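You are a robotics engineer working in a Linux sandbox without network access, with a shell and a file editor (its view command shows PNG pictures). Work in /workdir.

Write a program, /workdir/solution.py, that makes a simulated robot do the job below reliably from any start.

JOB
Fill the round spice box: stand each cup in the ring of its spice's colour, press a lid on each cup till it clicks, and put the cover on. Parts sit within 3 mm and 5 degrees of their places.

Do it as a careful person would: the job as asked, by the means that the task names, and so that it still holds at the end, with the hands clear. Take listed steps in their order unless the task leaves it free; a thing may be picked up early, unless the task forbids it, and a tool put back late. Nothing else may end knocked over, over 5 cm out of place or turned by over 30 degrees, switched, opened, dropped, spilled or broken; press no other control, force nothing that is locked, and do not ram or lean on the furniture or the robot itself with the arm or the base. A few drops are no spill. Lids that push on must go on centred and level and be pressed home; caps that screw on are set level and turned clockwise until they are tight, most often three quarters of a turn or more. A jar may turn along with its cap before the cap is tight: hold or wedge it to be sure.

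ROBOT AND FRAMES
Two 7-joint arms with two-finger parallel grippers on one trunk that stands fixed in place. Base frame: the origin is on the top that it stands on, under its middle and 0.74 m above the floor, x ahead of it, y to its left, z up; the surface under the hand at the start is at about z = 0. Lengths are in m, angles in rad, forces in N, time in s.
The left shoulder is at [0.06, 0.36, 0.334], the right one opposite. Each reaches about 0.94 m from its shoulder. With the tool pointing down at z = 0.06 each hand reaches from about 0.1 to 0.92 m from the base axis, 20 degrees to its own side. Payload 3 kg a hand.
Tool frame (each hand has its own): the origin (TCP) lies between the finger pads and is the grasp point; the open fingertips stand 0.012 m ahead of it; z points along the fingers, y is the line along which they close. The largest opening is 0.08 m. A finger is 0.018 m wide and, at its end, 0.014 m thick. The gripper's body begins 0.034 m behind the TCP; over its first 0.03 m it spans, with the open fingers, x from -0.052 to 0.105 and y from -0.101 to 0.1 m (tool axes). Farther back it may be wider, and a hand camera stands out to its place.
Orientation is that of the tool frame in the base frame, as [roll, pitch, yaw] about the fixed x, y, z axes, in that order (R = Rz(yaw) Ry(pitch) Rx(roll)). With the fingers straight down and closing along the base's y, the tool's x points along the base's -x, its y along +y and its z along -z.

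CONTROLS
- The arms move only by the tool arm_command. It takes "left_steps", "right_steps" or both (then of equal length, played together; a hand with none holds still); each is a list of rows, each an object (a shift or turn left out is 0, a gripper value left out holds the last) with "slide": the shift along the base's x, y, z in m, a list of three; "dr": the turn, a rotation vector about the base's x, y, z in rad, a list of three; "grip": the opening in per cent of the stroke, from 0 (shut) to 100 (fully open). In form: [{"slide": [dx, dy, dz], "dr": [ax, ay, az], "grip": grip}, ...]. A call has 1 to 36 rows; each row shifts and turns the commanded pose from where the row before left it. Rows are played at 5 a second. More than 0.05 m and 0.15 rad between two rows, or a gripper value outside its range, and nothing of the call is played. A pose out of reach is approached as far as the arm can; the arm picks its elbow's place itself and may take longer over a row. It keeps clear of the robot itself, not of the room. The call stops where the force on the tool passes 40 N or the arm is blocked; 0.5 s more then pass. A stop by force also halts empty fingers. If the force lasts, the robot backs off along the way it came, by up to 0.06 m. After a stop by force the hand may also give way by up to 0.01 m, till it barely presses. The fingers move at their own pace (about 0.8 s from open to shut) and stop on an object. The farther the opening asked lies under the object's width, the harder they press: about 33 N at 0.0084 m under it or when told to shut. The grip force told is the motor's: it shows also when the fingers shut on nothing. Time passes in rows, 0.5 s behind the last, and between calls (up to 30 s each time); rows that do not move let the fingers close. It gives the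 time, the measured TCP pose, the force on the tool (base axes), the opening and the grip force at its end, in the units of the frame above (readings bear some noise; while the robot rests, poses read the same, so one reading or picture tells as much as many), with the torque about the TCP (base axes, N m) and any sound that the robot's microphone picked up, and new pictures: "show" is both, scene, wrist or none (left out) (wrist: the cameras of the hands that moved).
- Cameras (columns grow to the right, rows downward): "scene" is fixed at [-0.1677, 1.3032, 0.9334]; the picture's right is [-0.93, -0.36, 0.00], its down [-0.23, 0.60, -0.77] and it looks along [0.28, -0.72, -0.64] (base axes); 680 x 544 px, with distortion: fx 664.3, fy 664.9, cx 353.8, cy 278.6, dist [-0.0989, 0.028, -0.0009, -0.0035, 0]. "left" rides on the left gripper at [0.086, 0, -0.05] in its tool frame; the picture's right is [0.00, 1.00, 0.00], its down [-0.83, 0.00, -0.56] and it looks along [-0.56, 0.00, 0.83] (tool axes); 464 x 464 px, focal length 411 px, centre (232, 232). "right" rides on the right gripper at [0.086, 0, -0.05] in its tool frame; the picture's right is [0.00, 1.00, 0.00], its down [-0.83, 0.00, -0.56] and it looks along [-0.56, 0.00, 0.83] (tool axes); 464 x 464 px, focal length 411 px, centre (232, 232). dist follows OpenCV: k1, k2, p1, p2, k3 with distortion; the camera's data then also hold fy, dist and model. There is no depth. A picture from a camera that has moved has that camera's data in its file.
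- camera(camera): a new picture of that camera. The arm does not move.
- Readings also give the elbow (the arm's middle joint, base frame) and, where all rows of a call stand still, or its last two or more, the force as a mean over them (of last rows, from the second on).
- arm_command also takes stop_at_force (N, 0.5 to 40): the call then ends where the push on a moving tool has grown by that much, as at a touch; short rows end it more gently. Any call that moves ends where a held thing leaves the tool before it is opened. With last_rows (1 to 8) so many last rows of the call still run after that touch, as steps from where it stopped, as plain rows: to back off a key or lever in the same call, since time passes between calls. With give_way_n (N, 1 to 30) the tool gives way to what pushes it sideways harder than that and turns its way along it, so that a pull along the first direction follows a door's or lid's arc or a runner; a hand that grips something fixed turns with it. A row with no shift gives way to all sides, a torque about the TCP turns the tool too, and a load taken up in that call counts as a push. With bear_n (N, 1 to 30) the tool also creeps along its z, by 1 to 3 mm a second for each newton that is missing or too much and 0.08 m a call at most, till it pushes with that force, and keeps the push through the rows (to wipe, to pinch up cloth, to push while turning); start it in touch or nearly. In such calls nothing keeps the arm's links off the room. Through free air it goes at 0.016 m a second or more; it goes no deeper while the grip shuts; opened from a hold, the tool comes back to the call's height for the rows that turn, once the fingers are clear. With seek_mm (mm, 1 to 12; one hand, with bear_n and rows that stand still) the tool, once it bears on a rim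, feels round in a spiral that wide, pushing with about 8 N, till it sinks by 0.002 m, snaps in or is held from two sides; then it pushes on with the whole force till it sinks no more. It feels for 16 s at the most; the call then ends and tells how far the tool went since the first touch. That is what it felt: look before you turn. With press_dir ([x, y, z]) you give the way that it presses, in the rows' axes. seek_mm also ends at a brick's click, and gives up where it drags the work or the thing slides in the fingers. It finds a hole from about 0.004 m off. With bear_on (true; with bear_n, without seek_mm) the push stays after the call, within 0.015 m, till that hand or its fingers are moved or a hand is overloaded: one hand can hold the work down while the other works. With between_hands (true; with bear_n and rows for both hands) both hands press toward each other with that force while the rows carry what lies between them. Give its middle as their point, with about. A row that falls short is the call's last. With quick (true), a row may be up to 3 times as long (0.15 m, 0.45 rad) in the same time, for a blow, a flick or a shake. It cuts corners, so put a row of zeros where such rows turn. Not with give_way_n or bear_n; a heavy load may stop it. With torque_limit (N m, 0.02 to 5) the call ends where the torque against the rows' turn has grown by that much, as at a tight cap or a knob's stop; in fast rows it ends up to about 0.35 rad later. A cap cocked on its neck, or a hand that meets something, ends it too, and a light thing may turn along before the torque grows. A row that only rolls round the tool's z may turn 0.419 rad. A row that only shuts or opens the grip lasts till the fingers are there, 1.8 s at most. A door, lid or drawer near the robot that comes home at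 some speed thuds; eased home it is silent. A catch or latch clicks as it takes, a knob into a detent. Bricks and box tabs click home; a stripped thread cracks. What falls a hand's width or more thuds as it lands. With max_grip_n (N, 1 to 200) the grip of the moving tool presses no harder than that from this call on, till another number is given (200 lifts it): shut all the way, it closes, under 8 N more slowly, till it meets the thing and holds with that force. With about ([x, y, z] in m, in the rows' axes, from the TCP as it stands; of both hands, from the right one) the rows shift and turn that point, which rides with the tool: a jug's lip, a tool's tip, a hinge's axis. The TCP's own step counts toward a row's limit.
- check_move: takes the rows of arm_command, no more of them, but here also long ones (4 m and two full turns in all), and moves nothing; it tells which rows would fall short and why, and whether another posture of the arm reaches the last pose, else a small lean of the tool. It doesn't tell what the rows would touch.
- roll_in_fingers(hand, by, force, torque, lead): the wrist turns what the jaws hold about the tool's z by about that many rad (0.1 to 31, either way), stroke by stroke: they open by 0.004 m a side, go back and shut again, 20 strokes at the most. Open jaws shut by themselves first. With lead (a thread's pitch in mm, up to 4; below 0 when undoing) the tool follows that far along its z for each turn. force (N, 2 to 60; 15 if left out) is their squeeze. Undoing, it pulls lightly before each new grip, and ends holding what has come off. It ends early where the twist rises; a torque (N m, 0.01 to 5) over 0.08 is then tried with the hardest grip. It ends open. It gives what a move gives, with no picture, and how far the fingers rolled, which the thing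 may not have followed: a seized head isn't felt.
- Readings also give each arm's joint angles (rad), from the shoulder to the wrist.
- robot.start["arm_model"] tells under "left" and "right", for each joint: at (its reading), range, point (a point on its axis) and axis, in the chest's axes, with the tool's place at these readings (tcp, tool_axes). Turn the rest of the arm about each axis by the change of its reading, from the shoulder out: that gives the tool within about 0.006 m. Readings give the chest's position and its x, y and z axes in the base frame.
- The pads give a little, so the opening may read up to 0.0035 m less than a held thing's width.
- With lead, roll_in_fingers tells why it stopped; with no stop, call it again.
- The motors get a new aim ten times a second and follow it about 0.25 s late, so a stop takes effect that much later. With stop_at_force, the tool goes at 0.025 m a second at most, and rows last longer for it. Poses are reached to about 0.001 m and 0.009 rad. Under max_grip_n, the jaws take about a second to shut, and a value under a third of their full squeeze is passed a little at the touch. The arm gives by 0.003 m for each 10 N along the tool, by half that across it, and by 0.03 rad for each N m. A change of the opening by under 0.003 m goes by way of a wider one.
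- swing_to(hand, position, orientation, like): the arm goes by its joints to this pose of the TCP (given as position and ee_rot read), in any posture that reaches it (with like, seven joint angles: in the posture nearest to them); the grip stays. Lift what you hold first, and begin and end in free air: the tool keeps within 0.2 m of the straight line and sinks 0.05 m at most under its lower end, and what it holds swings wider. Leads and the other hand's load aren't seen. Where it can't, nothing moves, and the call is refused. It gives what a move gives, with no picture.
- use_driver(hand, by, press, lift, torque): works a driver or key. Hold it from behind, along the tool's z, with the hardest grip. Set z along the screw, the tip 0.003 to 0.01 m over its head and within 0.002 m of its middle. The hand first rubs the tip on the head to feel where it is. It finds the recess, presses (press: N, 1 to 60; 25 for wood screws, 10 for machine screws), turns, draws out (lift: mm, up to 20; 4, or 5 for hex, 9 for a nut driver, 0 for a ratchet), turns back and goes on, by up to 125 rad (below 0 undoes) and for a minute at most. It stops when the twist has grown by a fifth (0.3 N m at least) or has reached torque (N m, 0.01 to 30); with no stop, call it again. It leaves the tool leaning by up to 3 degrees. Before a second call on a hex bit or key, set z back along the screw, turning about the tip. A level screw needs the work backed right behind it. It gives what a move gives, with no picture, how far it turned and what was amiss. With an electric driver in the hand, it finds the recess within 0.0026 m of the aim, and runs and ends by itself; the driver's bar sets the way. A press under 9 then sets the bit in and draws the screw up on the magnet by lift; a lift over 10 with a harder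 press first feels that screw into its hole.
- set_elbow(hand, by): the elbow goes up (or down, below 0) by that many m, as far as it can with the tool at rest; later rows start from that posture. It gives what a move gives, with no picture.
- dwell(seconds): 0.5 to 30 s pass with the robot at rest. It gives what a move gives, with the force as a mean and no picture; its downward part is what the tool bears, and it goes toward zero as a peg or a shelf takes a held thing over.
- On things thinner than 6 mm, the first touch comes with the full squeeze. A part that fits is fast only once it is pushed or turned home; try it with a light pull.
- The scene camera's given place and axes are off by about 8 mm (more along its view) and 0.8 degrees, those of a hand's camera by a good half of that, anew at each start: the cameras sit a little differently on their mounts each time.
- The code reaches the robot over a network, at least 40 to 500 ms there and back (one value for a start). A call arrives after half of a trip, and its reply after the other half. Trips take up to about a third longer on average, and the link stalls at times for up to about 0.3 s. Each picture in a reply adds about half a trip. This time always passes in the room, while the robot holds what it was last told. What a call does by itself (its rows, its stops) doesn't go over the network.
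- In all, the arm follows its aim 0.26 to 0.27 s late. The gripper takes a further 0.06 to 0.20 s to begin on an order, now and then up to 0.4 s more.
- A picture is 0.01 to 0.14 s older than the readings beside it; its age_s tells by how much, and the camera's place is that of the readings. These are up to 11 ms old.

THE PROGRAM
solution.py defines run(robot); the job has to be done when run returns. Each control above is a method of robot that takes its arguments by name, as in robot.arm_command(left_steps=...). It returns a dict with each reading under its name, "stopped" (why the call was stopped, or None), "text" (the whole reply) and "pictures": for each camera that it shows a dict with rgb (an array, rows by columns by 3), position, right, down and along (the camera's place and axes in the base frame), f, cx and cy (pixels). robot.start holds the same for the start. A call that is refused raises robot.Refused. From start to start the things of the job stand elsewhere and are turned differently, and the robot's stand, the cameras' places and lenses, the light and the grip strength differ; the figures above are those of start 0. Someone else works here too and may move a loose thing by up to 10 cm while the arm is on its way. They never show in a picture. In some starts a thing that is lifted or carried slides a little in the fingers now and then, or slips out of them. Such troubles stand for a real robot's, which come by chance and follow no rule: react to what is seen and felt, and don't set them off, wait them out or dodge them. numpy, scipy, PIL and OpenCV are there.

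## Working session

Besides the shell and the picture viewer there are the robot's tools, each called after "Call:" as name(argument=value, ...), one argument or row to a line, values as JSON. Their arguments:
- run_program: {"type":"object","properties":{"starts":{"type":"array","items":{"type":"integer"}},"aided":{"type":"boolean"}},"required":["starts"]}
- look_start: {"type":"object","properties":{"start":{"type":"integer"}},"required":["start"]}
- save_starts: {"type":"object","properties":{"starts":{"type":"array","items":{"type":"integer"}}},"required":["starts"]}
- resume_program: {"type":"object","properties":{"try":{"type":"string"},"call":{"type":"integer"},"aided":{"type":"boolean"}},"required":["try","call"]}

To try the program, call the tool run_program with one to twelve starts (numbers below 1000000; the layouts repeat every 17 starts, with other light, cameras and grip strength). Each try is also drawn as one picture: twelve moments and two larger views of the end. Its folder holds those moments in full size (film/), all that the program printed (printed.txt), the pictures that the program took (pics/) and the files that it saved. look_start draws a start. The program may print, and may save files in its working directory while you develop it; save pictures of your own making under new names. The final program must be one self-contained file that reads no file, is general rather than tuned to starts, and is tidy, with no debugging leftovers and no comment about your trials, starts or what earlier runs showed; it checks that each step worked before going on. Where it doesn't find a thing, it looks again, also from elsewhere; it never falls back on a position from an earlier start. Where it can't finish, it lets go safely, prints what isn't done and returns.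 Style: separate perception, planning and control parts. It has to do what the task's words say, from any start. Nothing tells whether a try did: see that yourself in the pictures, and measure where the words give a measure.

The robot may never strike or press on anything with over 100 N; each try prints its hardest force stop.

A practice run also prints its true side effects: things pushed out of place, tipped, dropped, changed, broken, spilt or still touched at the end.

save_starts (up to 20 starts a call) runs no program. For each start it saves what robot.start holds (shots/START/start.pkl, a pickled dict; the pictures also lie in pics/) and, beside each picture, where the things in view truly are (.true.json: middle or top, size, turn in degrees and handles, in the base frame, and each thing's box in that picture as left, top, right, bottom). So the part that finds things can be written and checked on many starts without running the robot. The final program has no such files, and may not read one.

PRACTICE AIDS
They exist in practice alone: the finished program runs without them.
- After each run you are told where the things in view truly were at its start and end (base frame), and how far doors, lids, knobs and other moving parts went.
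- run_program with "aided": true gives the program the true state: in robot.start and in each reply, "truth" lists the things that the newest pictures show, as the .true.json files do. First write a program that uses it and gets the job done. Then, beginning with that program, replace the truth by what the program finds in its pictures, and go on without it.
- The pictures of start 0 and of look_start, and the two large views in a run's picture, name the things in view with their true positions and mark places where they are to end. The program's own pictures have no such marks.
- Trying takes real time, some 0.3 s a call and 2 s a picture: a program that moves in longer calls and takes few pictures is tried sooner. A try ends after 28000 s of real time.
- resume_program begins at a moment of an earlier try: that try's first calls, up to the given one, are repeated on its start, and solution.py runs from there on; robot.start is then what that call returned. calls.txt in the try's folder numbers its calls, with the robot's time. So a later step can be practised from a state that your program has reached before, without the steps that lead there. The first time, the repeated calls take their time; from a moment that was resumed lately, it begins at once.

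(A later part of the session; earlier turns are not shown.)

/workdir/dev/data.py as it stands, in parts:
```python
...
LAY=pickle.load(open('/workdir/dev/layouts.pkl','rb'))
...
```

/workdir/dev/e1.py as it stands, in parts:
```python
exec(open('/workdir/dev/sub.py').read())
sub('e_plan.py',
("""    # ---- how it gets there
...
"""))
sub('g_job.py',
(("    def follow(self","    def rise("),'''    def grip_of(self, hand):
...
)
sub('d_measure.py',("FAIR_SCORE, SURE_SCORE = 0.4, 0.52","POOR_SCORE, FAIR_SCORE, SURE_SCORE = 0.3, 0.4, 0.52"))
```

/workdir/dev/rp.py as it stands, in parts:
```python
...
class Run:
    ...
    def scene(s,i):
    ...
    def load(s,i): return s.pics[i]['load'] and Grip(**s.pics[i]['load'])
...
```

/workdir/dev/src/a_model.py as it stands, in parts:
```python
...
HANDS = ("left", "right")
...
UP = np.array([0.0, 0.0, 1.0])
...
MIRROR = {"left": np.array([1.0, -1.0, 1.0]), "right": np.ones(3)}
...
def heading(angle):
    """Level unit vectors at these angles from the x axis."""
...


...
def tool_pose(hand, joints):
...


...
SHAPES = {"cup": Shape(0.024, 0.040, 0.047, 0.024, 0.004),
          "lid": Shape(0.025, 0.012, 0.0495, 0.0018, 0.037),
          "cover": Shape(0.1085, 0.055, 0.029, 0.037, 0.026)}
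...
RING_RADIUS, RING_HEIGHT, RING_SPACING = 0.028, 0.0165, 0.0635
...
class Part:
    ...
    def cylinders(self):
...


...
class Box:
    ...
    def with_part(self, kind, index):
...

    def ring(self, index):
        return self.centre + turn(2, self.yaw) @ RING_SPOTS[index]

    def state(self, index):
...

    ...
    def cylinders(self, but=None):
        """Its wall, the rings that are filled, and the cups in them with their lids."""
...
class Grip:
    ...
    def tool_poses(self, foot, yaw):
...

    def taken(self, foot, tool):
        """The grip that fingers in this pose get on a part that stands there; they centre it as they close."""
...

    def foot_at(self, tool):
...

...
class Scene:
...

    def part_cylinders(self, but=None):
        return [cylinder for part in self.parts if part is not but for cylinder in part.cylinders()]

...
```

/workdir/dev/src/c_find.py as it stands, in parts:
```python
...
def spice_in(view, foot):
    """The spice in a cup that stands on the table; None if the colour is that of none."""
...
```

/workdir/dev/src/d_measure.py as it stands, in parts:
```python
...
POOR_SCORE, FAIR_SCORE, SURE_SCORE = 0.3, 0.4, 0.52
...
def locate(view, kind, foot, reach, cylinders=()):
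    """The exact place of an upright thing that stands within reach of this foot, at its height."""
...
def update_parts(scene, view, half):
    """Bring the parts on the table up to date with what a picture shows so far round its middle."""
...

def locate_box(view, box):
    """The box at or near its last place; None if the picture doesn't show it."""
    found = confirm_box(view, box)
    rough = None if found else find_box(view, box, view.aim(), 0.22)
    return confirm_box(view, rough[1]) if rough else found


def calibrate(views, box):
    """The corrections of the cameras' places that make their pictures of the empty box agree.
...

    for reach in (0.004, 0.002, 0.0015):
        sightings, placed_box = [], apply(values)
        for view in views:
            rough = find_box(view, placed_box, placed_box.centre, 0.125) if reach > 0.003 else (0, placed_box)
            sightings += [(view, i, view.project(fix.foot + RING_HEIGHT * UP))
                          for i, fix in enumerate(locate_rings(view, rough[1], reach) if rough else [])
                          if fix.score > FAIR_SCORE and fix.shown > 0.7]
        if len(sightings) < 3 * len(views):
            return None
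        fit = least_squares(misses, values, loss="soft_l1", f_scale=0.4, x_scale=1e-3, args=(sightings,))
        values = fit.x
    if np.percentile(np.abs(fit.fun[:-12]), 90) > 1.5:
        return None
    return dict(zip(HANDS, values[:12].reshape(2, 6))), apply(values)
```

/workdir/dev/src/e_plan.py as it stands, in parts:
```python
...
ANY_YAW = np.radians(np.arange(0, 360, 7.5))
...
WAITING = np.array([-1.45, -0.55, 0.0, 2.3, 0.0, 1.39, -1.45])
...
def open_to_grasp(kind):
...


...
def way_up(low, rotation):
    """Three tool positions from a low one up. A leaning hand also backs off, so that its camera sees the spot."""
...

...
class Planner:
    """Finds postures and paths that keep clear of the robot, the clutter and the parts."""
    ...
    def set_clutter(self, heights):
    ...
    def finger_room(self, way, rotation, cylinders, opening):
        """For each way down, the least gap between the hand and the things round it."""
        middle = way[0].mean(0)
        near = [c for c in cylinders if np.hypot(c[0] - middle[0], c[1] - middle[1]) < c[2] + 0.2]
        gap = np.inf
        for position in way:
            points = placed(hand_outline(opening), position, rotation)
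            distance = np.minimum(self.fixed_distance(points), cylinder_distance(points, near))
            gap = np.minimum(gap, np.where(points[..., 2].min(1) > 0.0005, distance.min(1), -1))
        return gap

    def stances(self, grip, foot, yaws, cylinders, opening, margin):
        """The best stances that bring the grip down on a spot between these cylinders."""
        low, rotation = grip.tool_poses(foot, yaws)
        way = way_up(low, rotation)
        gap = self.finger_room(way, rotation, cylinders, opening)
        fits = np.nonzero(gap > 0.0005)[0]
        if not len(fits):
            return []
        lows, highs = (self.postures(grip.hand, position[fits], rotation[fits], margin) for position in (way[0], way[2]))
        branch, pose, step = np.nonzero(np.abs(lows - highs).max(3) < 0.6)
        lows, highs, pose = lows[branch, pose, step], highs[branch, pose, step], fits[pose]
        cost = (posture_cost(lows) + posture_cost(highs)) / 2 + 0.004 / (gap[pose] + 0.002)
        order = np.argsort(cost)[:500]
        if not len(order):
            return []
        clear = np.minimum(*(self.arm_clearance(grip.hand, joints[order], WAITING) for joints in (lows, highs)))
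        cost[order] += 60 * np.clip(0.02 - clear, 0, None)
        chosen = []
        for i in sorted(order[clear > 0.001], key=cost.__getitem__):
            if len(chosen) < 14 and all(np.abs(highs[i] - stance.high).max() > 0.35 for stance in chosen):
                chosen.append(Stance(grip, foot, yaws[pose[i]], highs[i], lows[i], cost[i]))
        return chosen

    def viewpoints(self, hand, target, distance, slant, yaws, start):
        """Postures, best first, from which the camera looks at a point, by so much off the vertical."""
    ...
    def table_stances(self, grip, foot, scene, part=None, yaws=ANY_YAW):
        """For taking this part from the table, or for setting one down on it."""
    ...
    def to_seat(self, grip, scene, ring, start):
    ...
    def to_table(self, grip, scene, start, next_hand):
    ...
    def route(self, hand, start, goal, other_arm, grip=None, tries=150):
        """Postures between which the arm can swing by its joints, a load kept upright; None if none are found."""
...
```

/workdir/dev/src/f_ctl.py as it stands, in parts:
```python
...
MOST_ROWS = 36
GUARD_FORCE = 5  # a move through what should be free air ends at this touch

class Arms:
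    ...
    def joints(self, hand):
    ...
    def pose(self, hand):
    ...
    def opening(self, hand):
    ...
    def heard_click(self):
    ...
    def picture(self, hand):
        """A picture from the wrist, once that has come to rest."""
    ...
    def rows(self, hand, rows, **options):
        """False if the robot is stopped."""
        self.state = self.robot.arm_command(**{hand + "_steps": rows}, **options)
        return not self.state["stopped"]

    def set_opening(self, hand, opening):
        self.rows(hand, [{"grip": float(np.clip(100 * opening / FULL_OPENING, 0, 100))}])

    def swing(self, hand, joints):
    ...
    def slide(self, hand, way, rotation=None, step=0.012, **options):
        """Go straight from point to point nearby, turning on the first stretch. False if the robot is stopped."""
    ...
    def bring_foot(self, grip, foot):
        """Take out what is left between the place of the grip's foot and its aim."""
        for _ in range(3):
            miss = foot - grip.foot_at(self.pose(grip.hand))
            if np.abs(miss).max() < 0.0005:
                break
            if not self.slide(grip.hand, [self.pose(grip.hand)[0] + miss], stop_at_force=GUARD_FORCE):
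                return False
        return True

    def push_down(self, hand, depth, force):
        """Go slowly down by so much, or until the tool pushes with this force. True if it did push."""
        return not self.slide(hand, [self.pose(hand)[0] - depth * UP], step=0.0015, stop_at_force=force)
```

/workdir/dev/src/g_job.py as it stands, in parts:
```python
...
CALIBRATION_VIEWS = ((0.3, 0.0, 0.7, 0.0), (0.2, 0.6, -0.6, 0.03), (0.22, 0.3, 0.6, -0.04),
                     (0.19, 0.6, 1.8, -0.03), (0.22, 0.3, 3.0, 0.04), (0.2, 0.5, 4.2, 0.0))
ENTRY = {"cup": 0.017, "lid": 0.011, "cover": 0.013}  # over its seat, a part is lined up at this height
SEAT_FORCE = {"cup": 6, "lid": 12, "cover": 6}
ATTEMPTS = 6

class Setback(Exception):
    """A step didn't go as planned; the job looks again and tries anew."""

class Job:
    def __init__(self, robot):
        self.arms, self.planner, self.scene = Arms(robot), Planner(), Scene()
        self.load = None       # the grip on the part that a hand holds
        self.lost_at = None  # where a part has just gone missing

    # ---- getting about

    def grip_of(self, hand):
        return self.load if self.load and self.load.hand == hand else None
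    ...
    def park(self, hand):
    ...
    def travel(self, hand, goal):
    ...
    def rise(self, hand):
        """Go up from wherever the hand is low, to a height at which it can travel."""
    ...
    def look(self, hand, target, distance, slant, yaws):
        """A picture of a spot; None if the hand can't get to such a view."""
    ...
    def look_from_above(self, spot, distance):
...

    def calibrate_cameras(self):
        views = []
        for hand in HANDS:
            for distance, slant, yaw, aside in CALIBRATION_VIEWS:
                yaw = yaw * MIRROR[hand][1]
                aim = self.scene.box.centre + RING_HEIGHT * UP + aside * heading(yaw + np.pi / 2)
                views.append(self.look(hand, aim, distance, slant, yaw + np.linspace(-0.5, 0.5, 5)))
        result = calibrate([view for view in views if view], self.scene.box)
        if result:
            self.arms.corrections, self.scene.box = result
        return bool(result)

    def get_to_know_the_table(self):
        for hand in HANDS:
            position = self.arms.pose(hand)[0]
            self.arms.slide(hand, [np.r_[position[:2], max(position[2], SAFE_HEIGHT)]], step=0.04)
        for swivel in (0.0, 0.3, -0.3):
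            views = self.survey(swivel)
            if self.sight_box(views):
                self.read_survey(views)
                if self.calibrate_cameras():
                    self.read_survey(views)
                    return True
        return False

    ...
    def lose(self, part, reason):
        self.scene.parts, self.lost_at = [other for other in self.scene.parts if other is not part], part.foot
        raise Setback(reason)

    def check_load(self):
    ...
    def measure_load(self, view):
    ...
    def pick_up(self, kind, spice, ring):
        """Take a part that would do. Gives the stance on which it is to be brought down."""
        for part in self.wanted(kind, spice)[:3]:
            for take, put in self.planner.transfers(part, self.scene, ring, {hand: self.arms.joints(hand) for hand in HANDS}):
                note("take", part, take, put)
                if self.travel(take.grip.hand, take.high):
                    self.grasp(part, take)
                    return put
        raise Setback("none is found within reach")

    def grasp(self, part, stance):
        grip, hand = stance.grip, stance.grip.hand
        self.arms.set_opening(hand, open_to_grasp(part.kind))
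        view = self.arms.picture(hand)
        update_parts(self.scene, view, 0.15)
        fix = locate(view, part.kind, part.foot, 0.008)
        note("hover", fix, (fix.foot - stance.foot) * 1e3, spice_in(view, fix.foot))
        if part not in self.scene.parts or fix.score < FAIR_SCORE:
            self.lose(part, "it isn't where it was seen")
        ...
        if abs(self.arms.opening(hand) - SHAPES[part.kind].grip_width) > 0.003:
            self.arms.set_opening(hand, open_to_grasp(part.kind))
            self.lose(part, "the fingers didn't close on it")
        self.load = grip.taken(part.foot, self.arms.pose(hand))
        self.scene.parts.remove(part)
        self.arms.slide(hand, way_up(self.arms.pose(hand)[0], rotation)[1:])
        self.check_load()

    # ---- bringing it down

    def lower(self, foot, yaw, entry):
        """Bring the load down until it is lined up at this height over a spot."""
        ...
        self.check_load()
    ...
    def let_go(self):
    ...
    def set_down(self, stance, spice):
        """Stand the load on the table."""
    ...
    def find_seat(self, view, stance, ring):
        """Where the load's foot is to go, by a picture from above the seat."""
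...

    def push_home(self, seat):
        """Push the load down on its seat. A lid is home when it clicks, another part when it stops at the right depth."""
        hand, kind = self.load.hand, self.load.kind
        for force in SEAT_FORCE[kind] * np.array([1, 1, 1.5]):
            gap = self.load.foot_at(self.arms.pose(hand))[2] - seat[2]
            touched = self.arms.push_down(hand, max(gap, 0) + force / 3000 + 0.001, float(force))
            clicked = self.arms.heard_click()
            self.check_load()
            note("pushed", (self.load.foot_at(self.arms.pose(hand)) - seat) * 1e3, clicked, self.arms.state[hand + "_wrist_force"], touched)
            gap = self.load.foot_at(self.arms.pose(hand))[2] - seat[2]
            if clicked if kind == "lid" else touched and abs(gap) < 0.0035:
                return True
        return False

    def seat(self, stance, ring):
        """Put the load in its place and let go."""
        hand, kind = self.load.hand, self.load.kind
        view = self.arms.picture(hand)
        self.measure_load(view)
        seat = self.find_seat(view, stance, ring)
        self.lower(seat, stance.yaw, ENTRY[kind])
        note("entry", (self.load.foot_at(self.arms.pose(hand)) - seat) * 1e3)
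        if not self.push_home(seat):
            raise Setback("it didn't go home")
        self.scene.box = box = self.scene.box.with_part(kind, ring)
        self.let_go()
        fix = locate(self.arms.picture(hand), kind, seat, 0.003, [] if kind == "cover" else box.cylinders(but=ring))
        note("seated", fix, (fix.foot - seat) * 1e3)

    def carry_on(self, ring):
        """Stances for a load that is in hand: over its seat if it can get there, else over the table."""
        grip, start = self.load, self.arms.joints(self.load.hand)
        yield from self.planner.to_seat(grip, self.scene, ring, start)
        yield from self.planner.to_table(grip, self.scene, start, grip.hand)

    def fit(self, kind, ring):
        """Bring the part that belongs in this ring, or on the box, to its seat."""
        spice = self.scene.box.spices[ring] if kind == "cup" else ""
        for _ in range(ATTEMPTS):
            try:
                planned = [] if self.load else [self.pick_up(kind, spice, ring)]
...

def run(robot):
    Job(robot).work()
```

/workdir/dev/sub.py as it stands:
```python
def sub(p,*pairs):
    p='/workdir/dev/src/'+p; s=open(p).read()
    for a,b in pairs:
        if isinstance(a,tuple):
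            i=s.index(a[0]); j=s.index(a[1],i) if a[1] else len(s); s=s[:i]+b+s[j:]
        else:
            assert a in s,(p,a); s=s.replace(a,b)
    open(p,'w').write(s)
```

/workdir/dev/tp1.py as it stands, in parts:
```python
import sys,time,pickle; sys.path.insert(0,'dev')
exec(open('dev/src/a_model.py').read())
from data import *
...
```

View /workdir/dev/a.png

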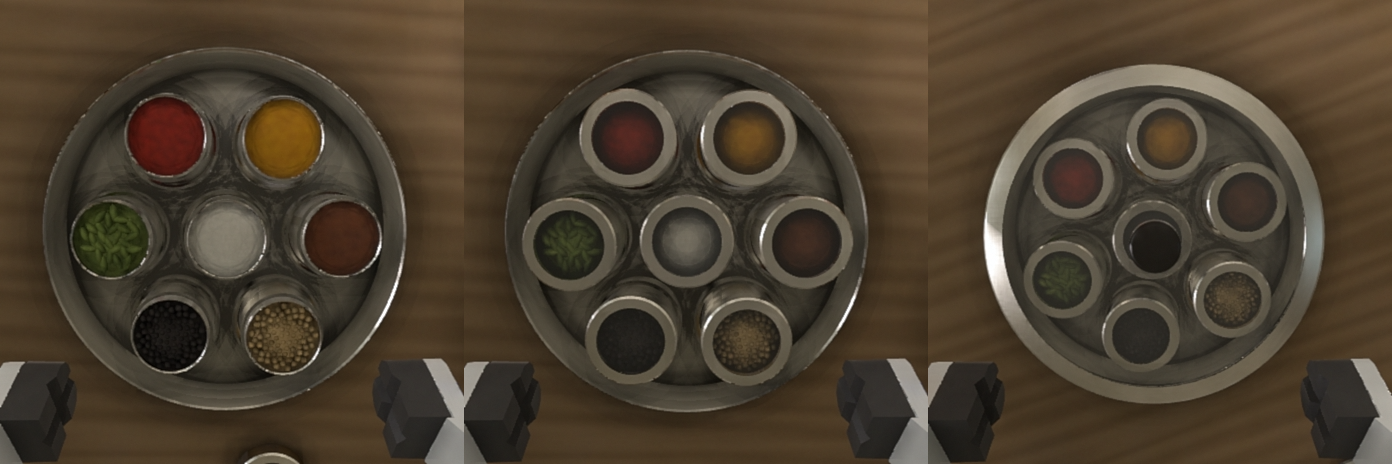

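```bash
cd /workdir; cat > dev/e2.py <<'E'
exec(open('/workdir/dev/sub.py').read())
sub('e_plan.py',
("""    def stances(self, grip, foot, yaws, cylinders, opening, margin):
        \"\"\"The best stances that bring the grip down on a spot between these cylinders.\"\"\"
        low, rotation = grip.tool_poses(foot, yaws)
        way = way_up(low, rotation)
        gap = self.finger_room(way, rotation, cylinders, opening)
        fits = np.nonzero(gap > 0.0005)[0]
""","""    def stances(self, grip, foot, yaws, cylinders, opening, margin):
        \"\"\"The best stances that bring the grip down on a spot between these cylinders.

        A single yaw is one that was chosen before; it may have lost a little of its room since.
        \"\"\"
        low, rotation = grip.tool_poses(foot, yaws)
        way = way_up(low, rotation)
        gap = self.finger_room(way, rotation, cylinders, opening)
        fits = np.nonzero(gap > (0.0007 if len(yaws) > 1 else -0.0003))[0]
"""),
("np.where(points[..., 2].min(1) > 0.0005, distance.min(1), -1)","np.where(points[..., 2].min(1) > 0.0005, distance.min(1), -1)"),
)
sub('a_model.py',("0.0495, 0.0018, 0.037)","0.0495, 0.0022, 0.037)"),
("""    def ring(self, index):""","""    def lacking(self, kind):
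        \"\"\"The rings that are still to get such a part; the cover counts for the middle one.\"\"\"
        done = {"cup": self.filled, "lid": self.lidded, "cover": range(0 if self.covered else 1, 7)}[kind]
        return [index for index in range(7) if index not in done]

    def ring(self, index):"""))
sub('d_measure.py',
("""        if len(sightings) < 3 * len(views):
            return None""","""        if any(sum(view.hand == hand for view, *_ in sightings) < 14 for hand in HANDS):
            return None"""),
("def locate_box(view, box):",'''def is_in_place(view, box, kind, ring):
    """Whether the picture shows the part on its seat, rather than what was there before."""
    around = [] if kind == "cover" else box.cylinders(but=ring)
    now = locate(view, kind, box.seat(kind, ring), 0.003, around)
    before = locate(view, "cup", box.seat("cup", ring), 0.002, around).score if kind == "lid" else 0
    note("seated", now, (now.foot - box.seat(kind, ring)) * 1e3, round(before, 2))
    return now.score > max(FAIR_SCORE, before)


def locate_box(view, box):'''))
sub('f_ctl.py',
("""        self.state = self.robot.arm_command(**{hand + "_steps": rows}, **options)
        return not self.state["stopped"]
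""","""        try:
            self.state = self.robot.arm_command(**{hand + "_steps": rows}, **options)
        except self.robot.Refused:
            return False
        return not self.state["stopped"]
"""),
("""        \"\"\"False if the robot is stopped.\"\"\"
        try""","""        \"\"\"False if the robot refuses them or is stopped.\"\"\"
        try"""),
("""        for _ in range(3):
            miss = foot - grip.foot_at(self.pose(grip.hand))
            if np.abs(miss).max() < 0.0005:
                break
            if not self.slide(grip.hand, [self.pose(grip.hand)[0] + miss], stop_at_force=GUARD_FORCE):""",
"""        for _ in range(3):
            miss = foot - grip.foot_at(self.pose(grip.hand))
            if np.abs(miss).max() < 0.0006:
                break
            if not self.slide(grip.hand, [self.pose(grip.hand)[0] + miss], step=CREEP, stop_at_force=GUARD_FORCE):"""),
("step=0.0015,","step=CREEP,"),
("GUARD_FORCE = 5 ","CREEP = 0.0015   # the length of a row where a touch is likely\nGUARD_FORCE = 5 "),
)
sub('g_job.py',
(("    def calibrate_cameras","    def get_to_know"),'''    def calibrate_cameras(self):
        """A hand that is too far off for a view takes it from another side, or leans its camera towards the box."""
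        views = []
        for hand in HANDS:
            for distance, slant, yaw, aside in CALIBRATION_VIEWS:
                yaw = yaw * MIRROR[hand][1]
                aim = self.scene.box.centre + RING_HEIGHT * UP + aside * heading(yaw + np.pi / 2)
                choices = [(slant, yaw + np.linspace(-0.5, 0.5, 5))] + [(slant - more, ANY_YAW[::2]) for more in (0, 0.3, 0.6, 0.9)]
                views.append(next(filter(None, (self.look(hand, aim, distance, *choice) for choice in choices)), None))
        result = calibrate([view for view in views if view], self.scene.box)
        if result:
            self.arms.corrections, self.scene.box = result
        return bool(result)

'''),
(("    def grasp(self","    # ---- bringing"),'''    def check_place(self, hand, part, least_score):
        """Look whether the part still stands where it was seen. Gives the picture and its place in it."""
        view = self.arms.picture(hand)
        fix = locate(view, part.kind, part.foot, 0.008)
        note("place", fix, (fix.foot - part.foot) * 1e3)
        if fix.score < least_score:
            self.lose(part, "it isn't where it was seen")
        return view, fix.foot

    def close_in(self, part, stance):
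        """Bring the open fingers down round a part, with a look at each stage of the way."""
        grip, hand = stance.grip, stance.grip.hand
        view, part.foot = self.check_place(hand, part, FAIR_SCORE)
        update_parts(self.scene, view, 0.15)
        if part.kind == "cup" and spice_in(view, part.foot) not in (part.spice, None):
            self.lose(part, "it holds another spice")
        if (np.linalg.norm(part.foot - stance.foot) > 0.012
                or not self.planner.table_stances(grip, part.foot, self.scene, part, np.array([stance.yaw]))):
            raise Setback("things aren't placed as they were")
        for stage in (1, 0):
            low, rotation = grip.tool_poses(part.foot, stance.yaw)
            if not self.arms.slide(hand, [way_up(low + 0.004 * UP, rotation)[stage]], rotation, stop_at_force=GUARD_FORCE):
                self.lose(part, "the fingers met something on the way down")
            _, foot = self.check_place(hand, part, POOR_SCORE)
            if np.linalg.norm(foot - part.foot) > 0.003:
                part.foot = foot
        self.arms.bring_foot(grip, part.foot)
        note("at grasp", (grip.foot_at(self.arms.pose(hand)) - part.foot) * 1e3)

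    def grasp(self, part, stance):
        hand = stance.grip.hand
        self.arms.set_opening(hand, open_to_grasp(part.kind))
        self.close_in(part, stance)
        self.arms.set_opening(hand, 0)
        if abs(self.arms.opening(hand) - SHAPES[part.kind].grip_width) > 0.003:
            self.arms.set_opening(hand, open_to_grasp(part.kind))
            self.lose(part, "the fingers didn't close on it")
        self.load = stance.grip.taken(part.foot, self.arms.pose(hand))
        self.scene.remove(part)
        self.arms.slide(hand, way_up(*self.arms.pose(hand))[1:])
        self.check_load()

'''),
("""        self.scene.parts, self.lost_at = [other for other in self.scene.parts if other is not part], part.foot
""","""        self.scene.remove(part)
        self.lost_at = part.foot
"""),
(("    def push_home","def run("),'''    def push_home(self, seat):
        """Push the load down on its seat. A lid is home when it clicks, another part when it stops at the right depth."""
        hand, kind = self.load.hand, self.load.kind
        for force in SEAT_FORCE[kind] * np.array([1, 1, 1, 1.5]):
            foot = self.load.foot_at(self.arms.pose(hand))
            if np.linalg.norm((foot - seat)[:2]) > 0.001:
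                self.arms.bring_foot(self.load, np.r_[seat[:2], foot[2] + 0.001])
            touched = self.arms.push_down(hand, max(foot[2] - seat[2], 0) + force / 3000 + 0.002, float(force))
            clicked = self.arms.heard_click()
            self.check_load()
            gap = self.load.foot_at(self.arms.pose(hand))[2] - seat[2]
            note("pushed", (self.load.foot_at(self.arms.pose(hand)) - seat) * 1e3, clicked, self.arms.state[hand + "_wrist_force"], touched)
            if clicked if kind == "lid" else touched and abs(gap) < 0.0035:
                return True
        return False

    def seat(self, stance, ring):
        """Put the load in its place, let go, and look whether it has stayed there."""
        hand, kind = self.load.hand, self.load.kind
        view = self.arms.picture(hand)
        self.measure_load(view)
        seat = self.find_seat(view, stance, ring)
        self.lower(seat, stance.yaw, ENTRY[kind])
        note("entry", (self.load.foot_at(self.arms.pose(hand)) - seat) * 1e3)
        if not self.push_home(seat):
            raise Setback("it didn't go home")
        self.let_go()
        box = self.scene.box.with_part(kind, ring)
        views = chain([self.arms.picture(hand)], (self.look_from_above(box.ring(ring), distance) for distance in (0.18, 0.25)))
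        if not any(view and is_in_place(view, box, kind, ring) for view in views):
            self.lost_at = seat
            raise Setback("it isn't to be seen in its place")
        self.scene.box = box

    def carry_to(self, stances):
        """Take the load to the first of these stances that the arm gets to."""
        for stance in stances:
            if self.travel(self.load.hand, stance.high):
                return stance
        raise Setback("there is no way on with it")

    def ways_on(self, ring=None):
        """Stances for the load: over its seat in this ring if it can get there, else over the table."""
        if ring is not None:
            yield from self.planner.to_seat(self.load, self.scene, ring, self.arms.joints(self.load.hand))
        yield from self.planner.to_table(self.load, self.scene, self.arms.joints(self.load.hand), self.load.hand)

    def recover(self, name, setback):
        print(f"{name}: {setback}")
        for hand in HANDS:
            self.rise(hand)

    def put_aside(self, spice):
        """Stand any load on the table; with no way there, let it down where it is."""
        for _ in range(3):
            try:
                if self.load:
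                    self.set_down(self.carry_to(self.ways_on()), spice)
            except Setback as setback:
                self.recover("putting it aside", setback)
        if self.load:
            self.arms.push_down(self.load.hand, self.load.foot_at(self.arms.pose(self.load.hand))[2] + 0.003, 3)
            self.let_go()

    # ---- the job as a whole

    def fit(self, kind, ring):
        """Bring the part that belongs in this ring, or on the box, to its seat. It ends with empty hands."""
        spice = self.scene.box.spices[ring] if kind == "cup" else ""
        for _ in range(ATTEMPTS):
            try:
                planned = [] if self.load else [self.pick_up(kind, spice, ring)]
                stance = self.carry_to(chain(planned, self.ways_on(ring)))
                if stance.foot[2] > 0:
                    return self.seat(stance, ring)
                self.set_down(stance, spice)
            except Setback as setback:
                self.recover(f"{spice} {kind}".strip(), setback)
                if isinstance(setback, OutOfReach):
                    break
        self.put_aside(spice)

    def fill_box(self):
        """Cups, lids, cover. A part that can't be fitted now gets another turn after the others of its kind."""
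        for kind in SHAPES:
            for _ in range(ROUNDS):
                for ring in self.scene.box.lacking(kind):
                    self.fit(kind, ring)
            if self.scene.box.lacking(kind):
                return

    def report(self):
        box = self.scene.box
        if box is None or not box.spices:
            return "Not done: the box wasn't found, so nothing was moved."
        undone = [f"the {box.spices[ring]} {kind}" for kind in ("cup", "lid") for ring in box.lacking(kind)]
        return "Done." if box.covered else f"Not fitted: {', '.join(undone + ['the cover'])}."

    def work(self):
        if self.get_to_know_the_table():
            self.fill_box()
        for hand in HANDS:
            self.park(hand)
        print(self.report())


'''),
("""        raise Setback("none is found within reach")""","""        raise OutOfReach("none is found within reach")"""),
("""class Job:
""",'''class OutOfReach(Setback):
    """No part that would do can be taken for now."""


class Job:
'''),
("ATTEMPTS = 6","ATTEMPTS, ROUNDS = 7, 3"),
)
sub('a_model.py',("    def part_cylinders(self","""    def remove(self, part):
        self.parts = [other for other in self.parts if other is not part]

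    def part_cylinders(self"""))
E
python3 dev/e2.py; dev/build.sh dev/x.py
cat > dev/t2.py <<'E'
exec(open('/workdir/dev/load.py').read())
def note(*a): pass
H={**pickle.load(open('/workdir/dev/heights0.pkl','rb')),**pickle.load(open('/workdir/dev/heights1.pkl','rb'))}
P=Planner()
for i in (0,1,2,4,5,7,13,15):
    c=np.r_[[t['centre'][:2] for t in LAY[i] if 'round' in t['name']][0],0]; P.set_clutter(H[i]); out=[]
    for hand in HANDS:
        q=WAITING; row=[]
        for distance, slant, yaw, aside in CALIBRATION_VIEWS:
            yaw = yaw * MIRROR[hand][1]; aim = c + RING_HEIGHT * UP + aside * heading(yaw + np.pi / 2)
            choices = [(slant, yaw + np.linspace(-0.5, 0.5, 5))] + [(slant - more, ANY_YAW[::2]) for more in (0, 0.3, 0.6, 0.9)]
            for k,(s,y) in enumerate(choices):
                vp=[p for p in P.viewpoints(hand,aim,distance,s,y,q) if P.route(hand,q,p,WAITING)]
                if vp: q=vp[0]; r=tool_pose(hand,q)[1][0]; row.append(f'{k}:{np.arctan2(-r[1,0],-r[0,0]):.1f}'); break
            else: row.append('-')
        out.append(hand+' '+' '.join(row))
    print(i,c[:2],out)
E
python3 dev/t2.py
```

```text
1644 solution.py
0 [0.335 0.34 ] ['left 0:-0.9 0:0.1 0:-0.3 0:-1.3 0:2.8 0:2.6', 'right 1:-1.8 1:2.6 0:0.6 0:1.3 0:-3.0 0:-2.6']
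1 [0.334 0.009] ['left 0:-1.2 0:0.1 0:-0.4 0:-2.1 0:-2.7 0:2.6', 'right 0:1.2 0:-0.1 0:0.4 0:1.3 0:2.8 0:-2.6']
2 [ 0.367 -0.062] ['left 0:-1.2 0:0.1 0:-0.1 0:-1.3 0:-2.5 0:2.6', 'right 0:0.7 0:-0.1 0:0.3 0:1.3 0:2.5 0:-2.6']
4 [0.422 0.237] ['left 0:-0.4 0:1.1 0:-0.9 0:-2.3 0:-2.5 0:2.6', 'right 1:-2.1 0:-0.1 0:0.1 1:0.3 0:2.5 0:-2.6']
5 [0.335 0.44 ] ['left 0:-0.5 0:0.1 0:-0.1 0:-1.5 0:-2.8 0:2.6', 'right 1:-1.6 3:-1.8 1:-1.6 3:-1.8 1:-1.6 2:-1.6']
7 [0.323 0.347] ['left 0:-0.7 0:0.1 0:-0.3 0:-1.3 0:2.8 0:2.6', 'right 1:-1.6 1:2.1 0:0.4 0:1.3 1:0.8 0:-2.6']
13 [0.329 0.453] ['left 0:-0.2 0:0.4 0:-0.1 0:-1.6 0:-2.5 0:1.6', 'right 1:-1.0 3:-1.0 1:-1.6 3:-1.8 2:-1.8 2:-1.6']
15 [ 0.327 -0.049] ['left 0:-0.9 0:0.1 0:-0.3 0:-1.3 0:-2.5 0:2.6', 'right 0:1.2 0:-0.3 0:0.6 0:1.5 0:2.5 0:-2.3']
```

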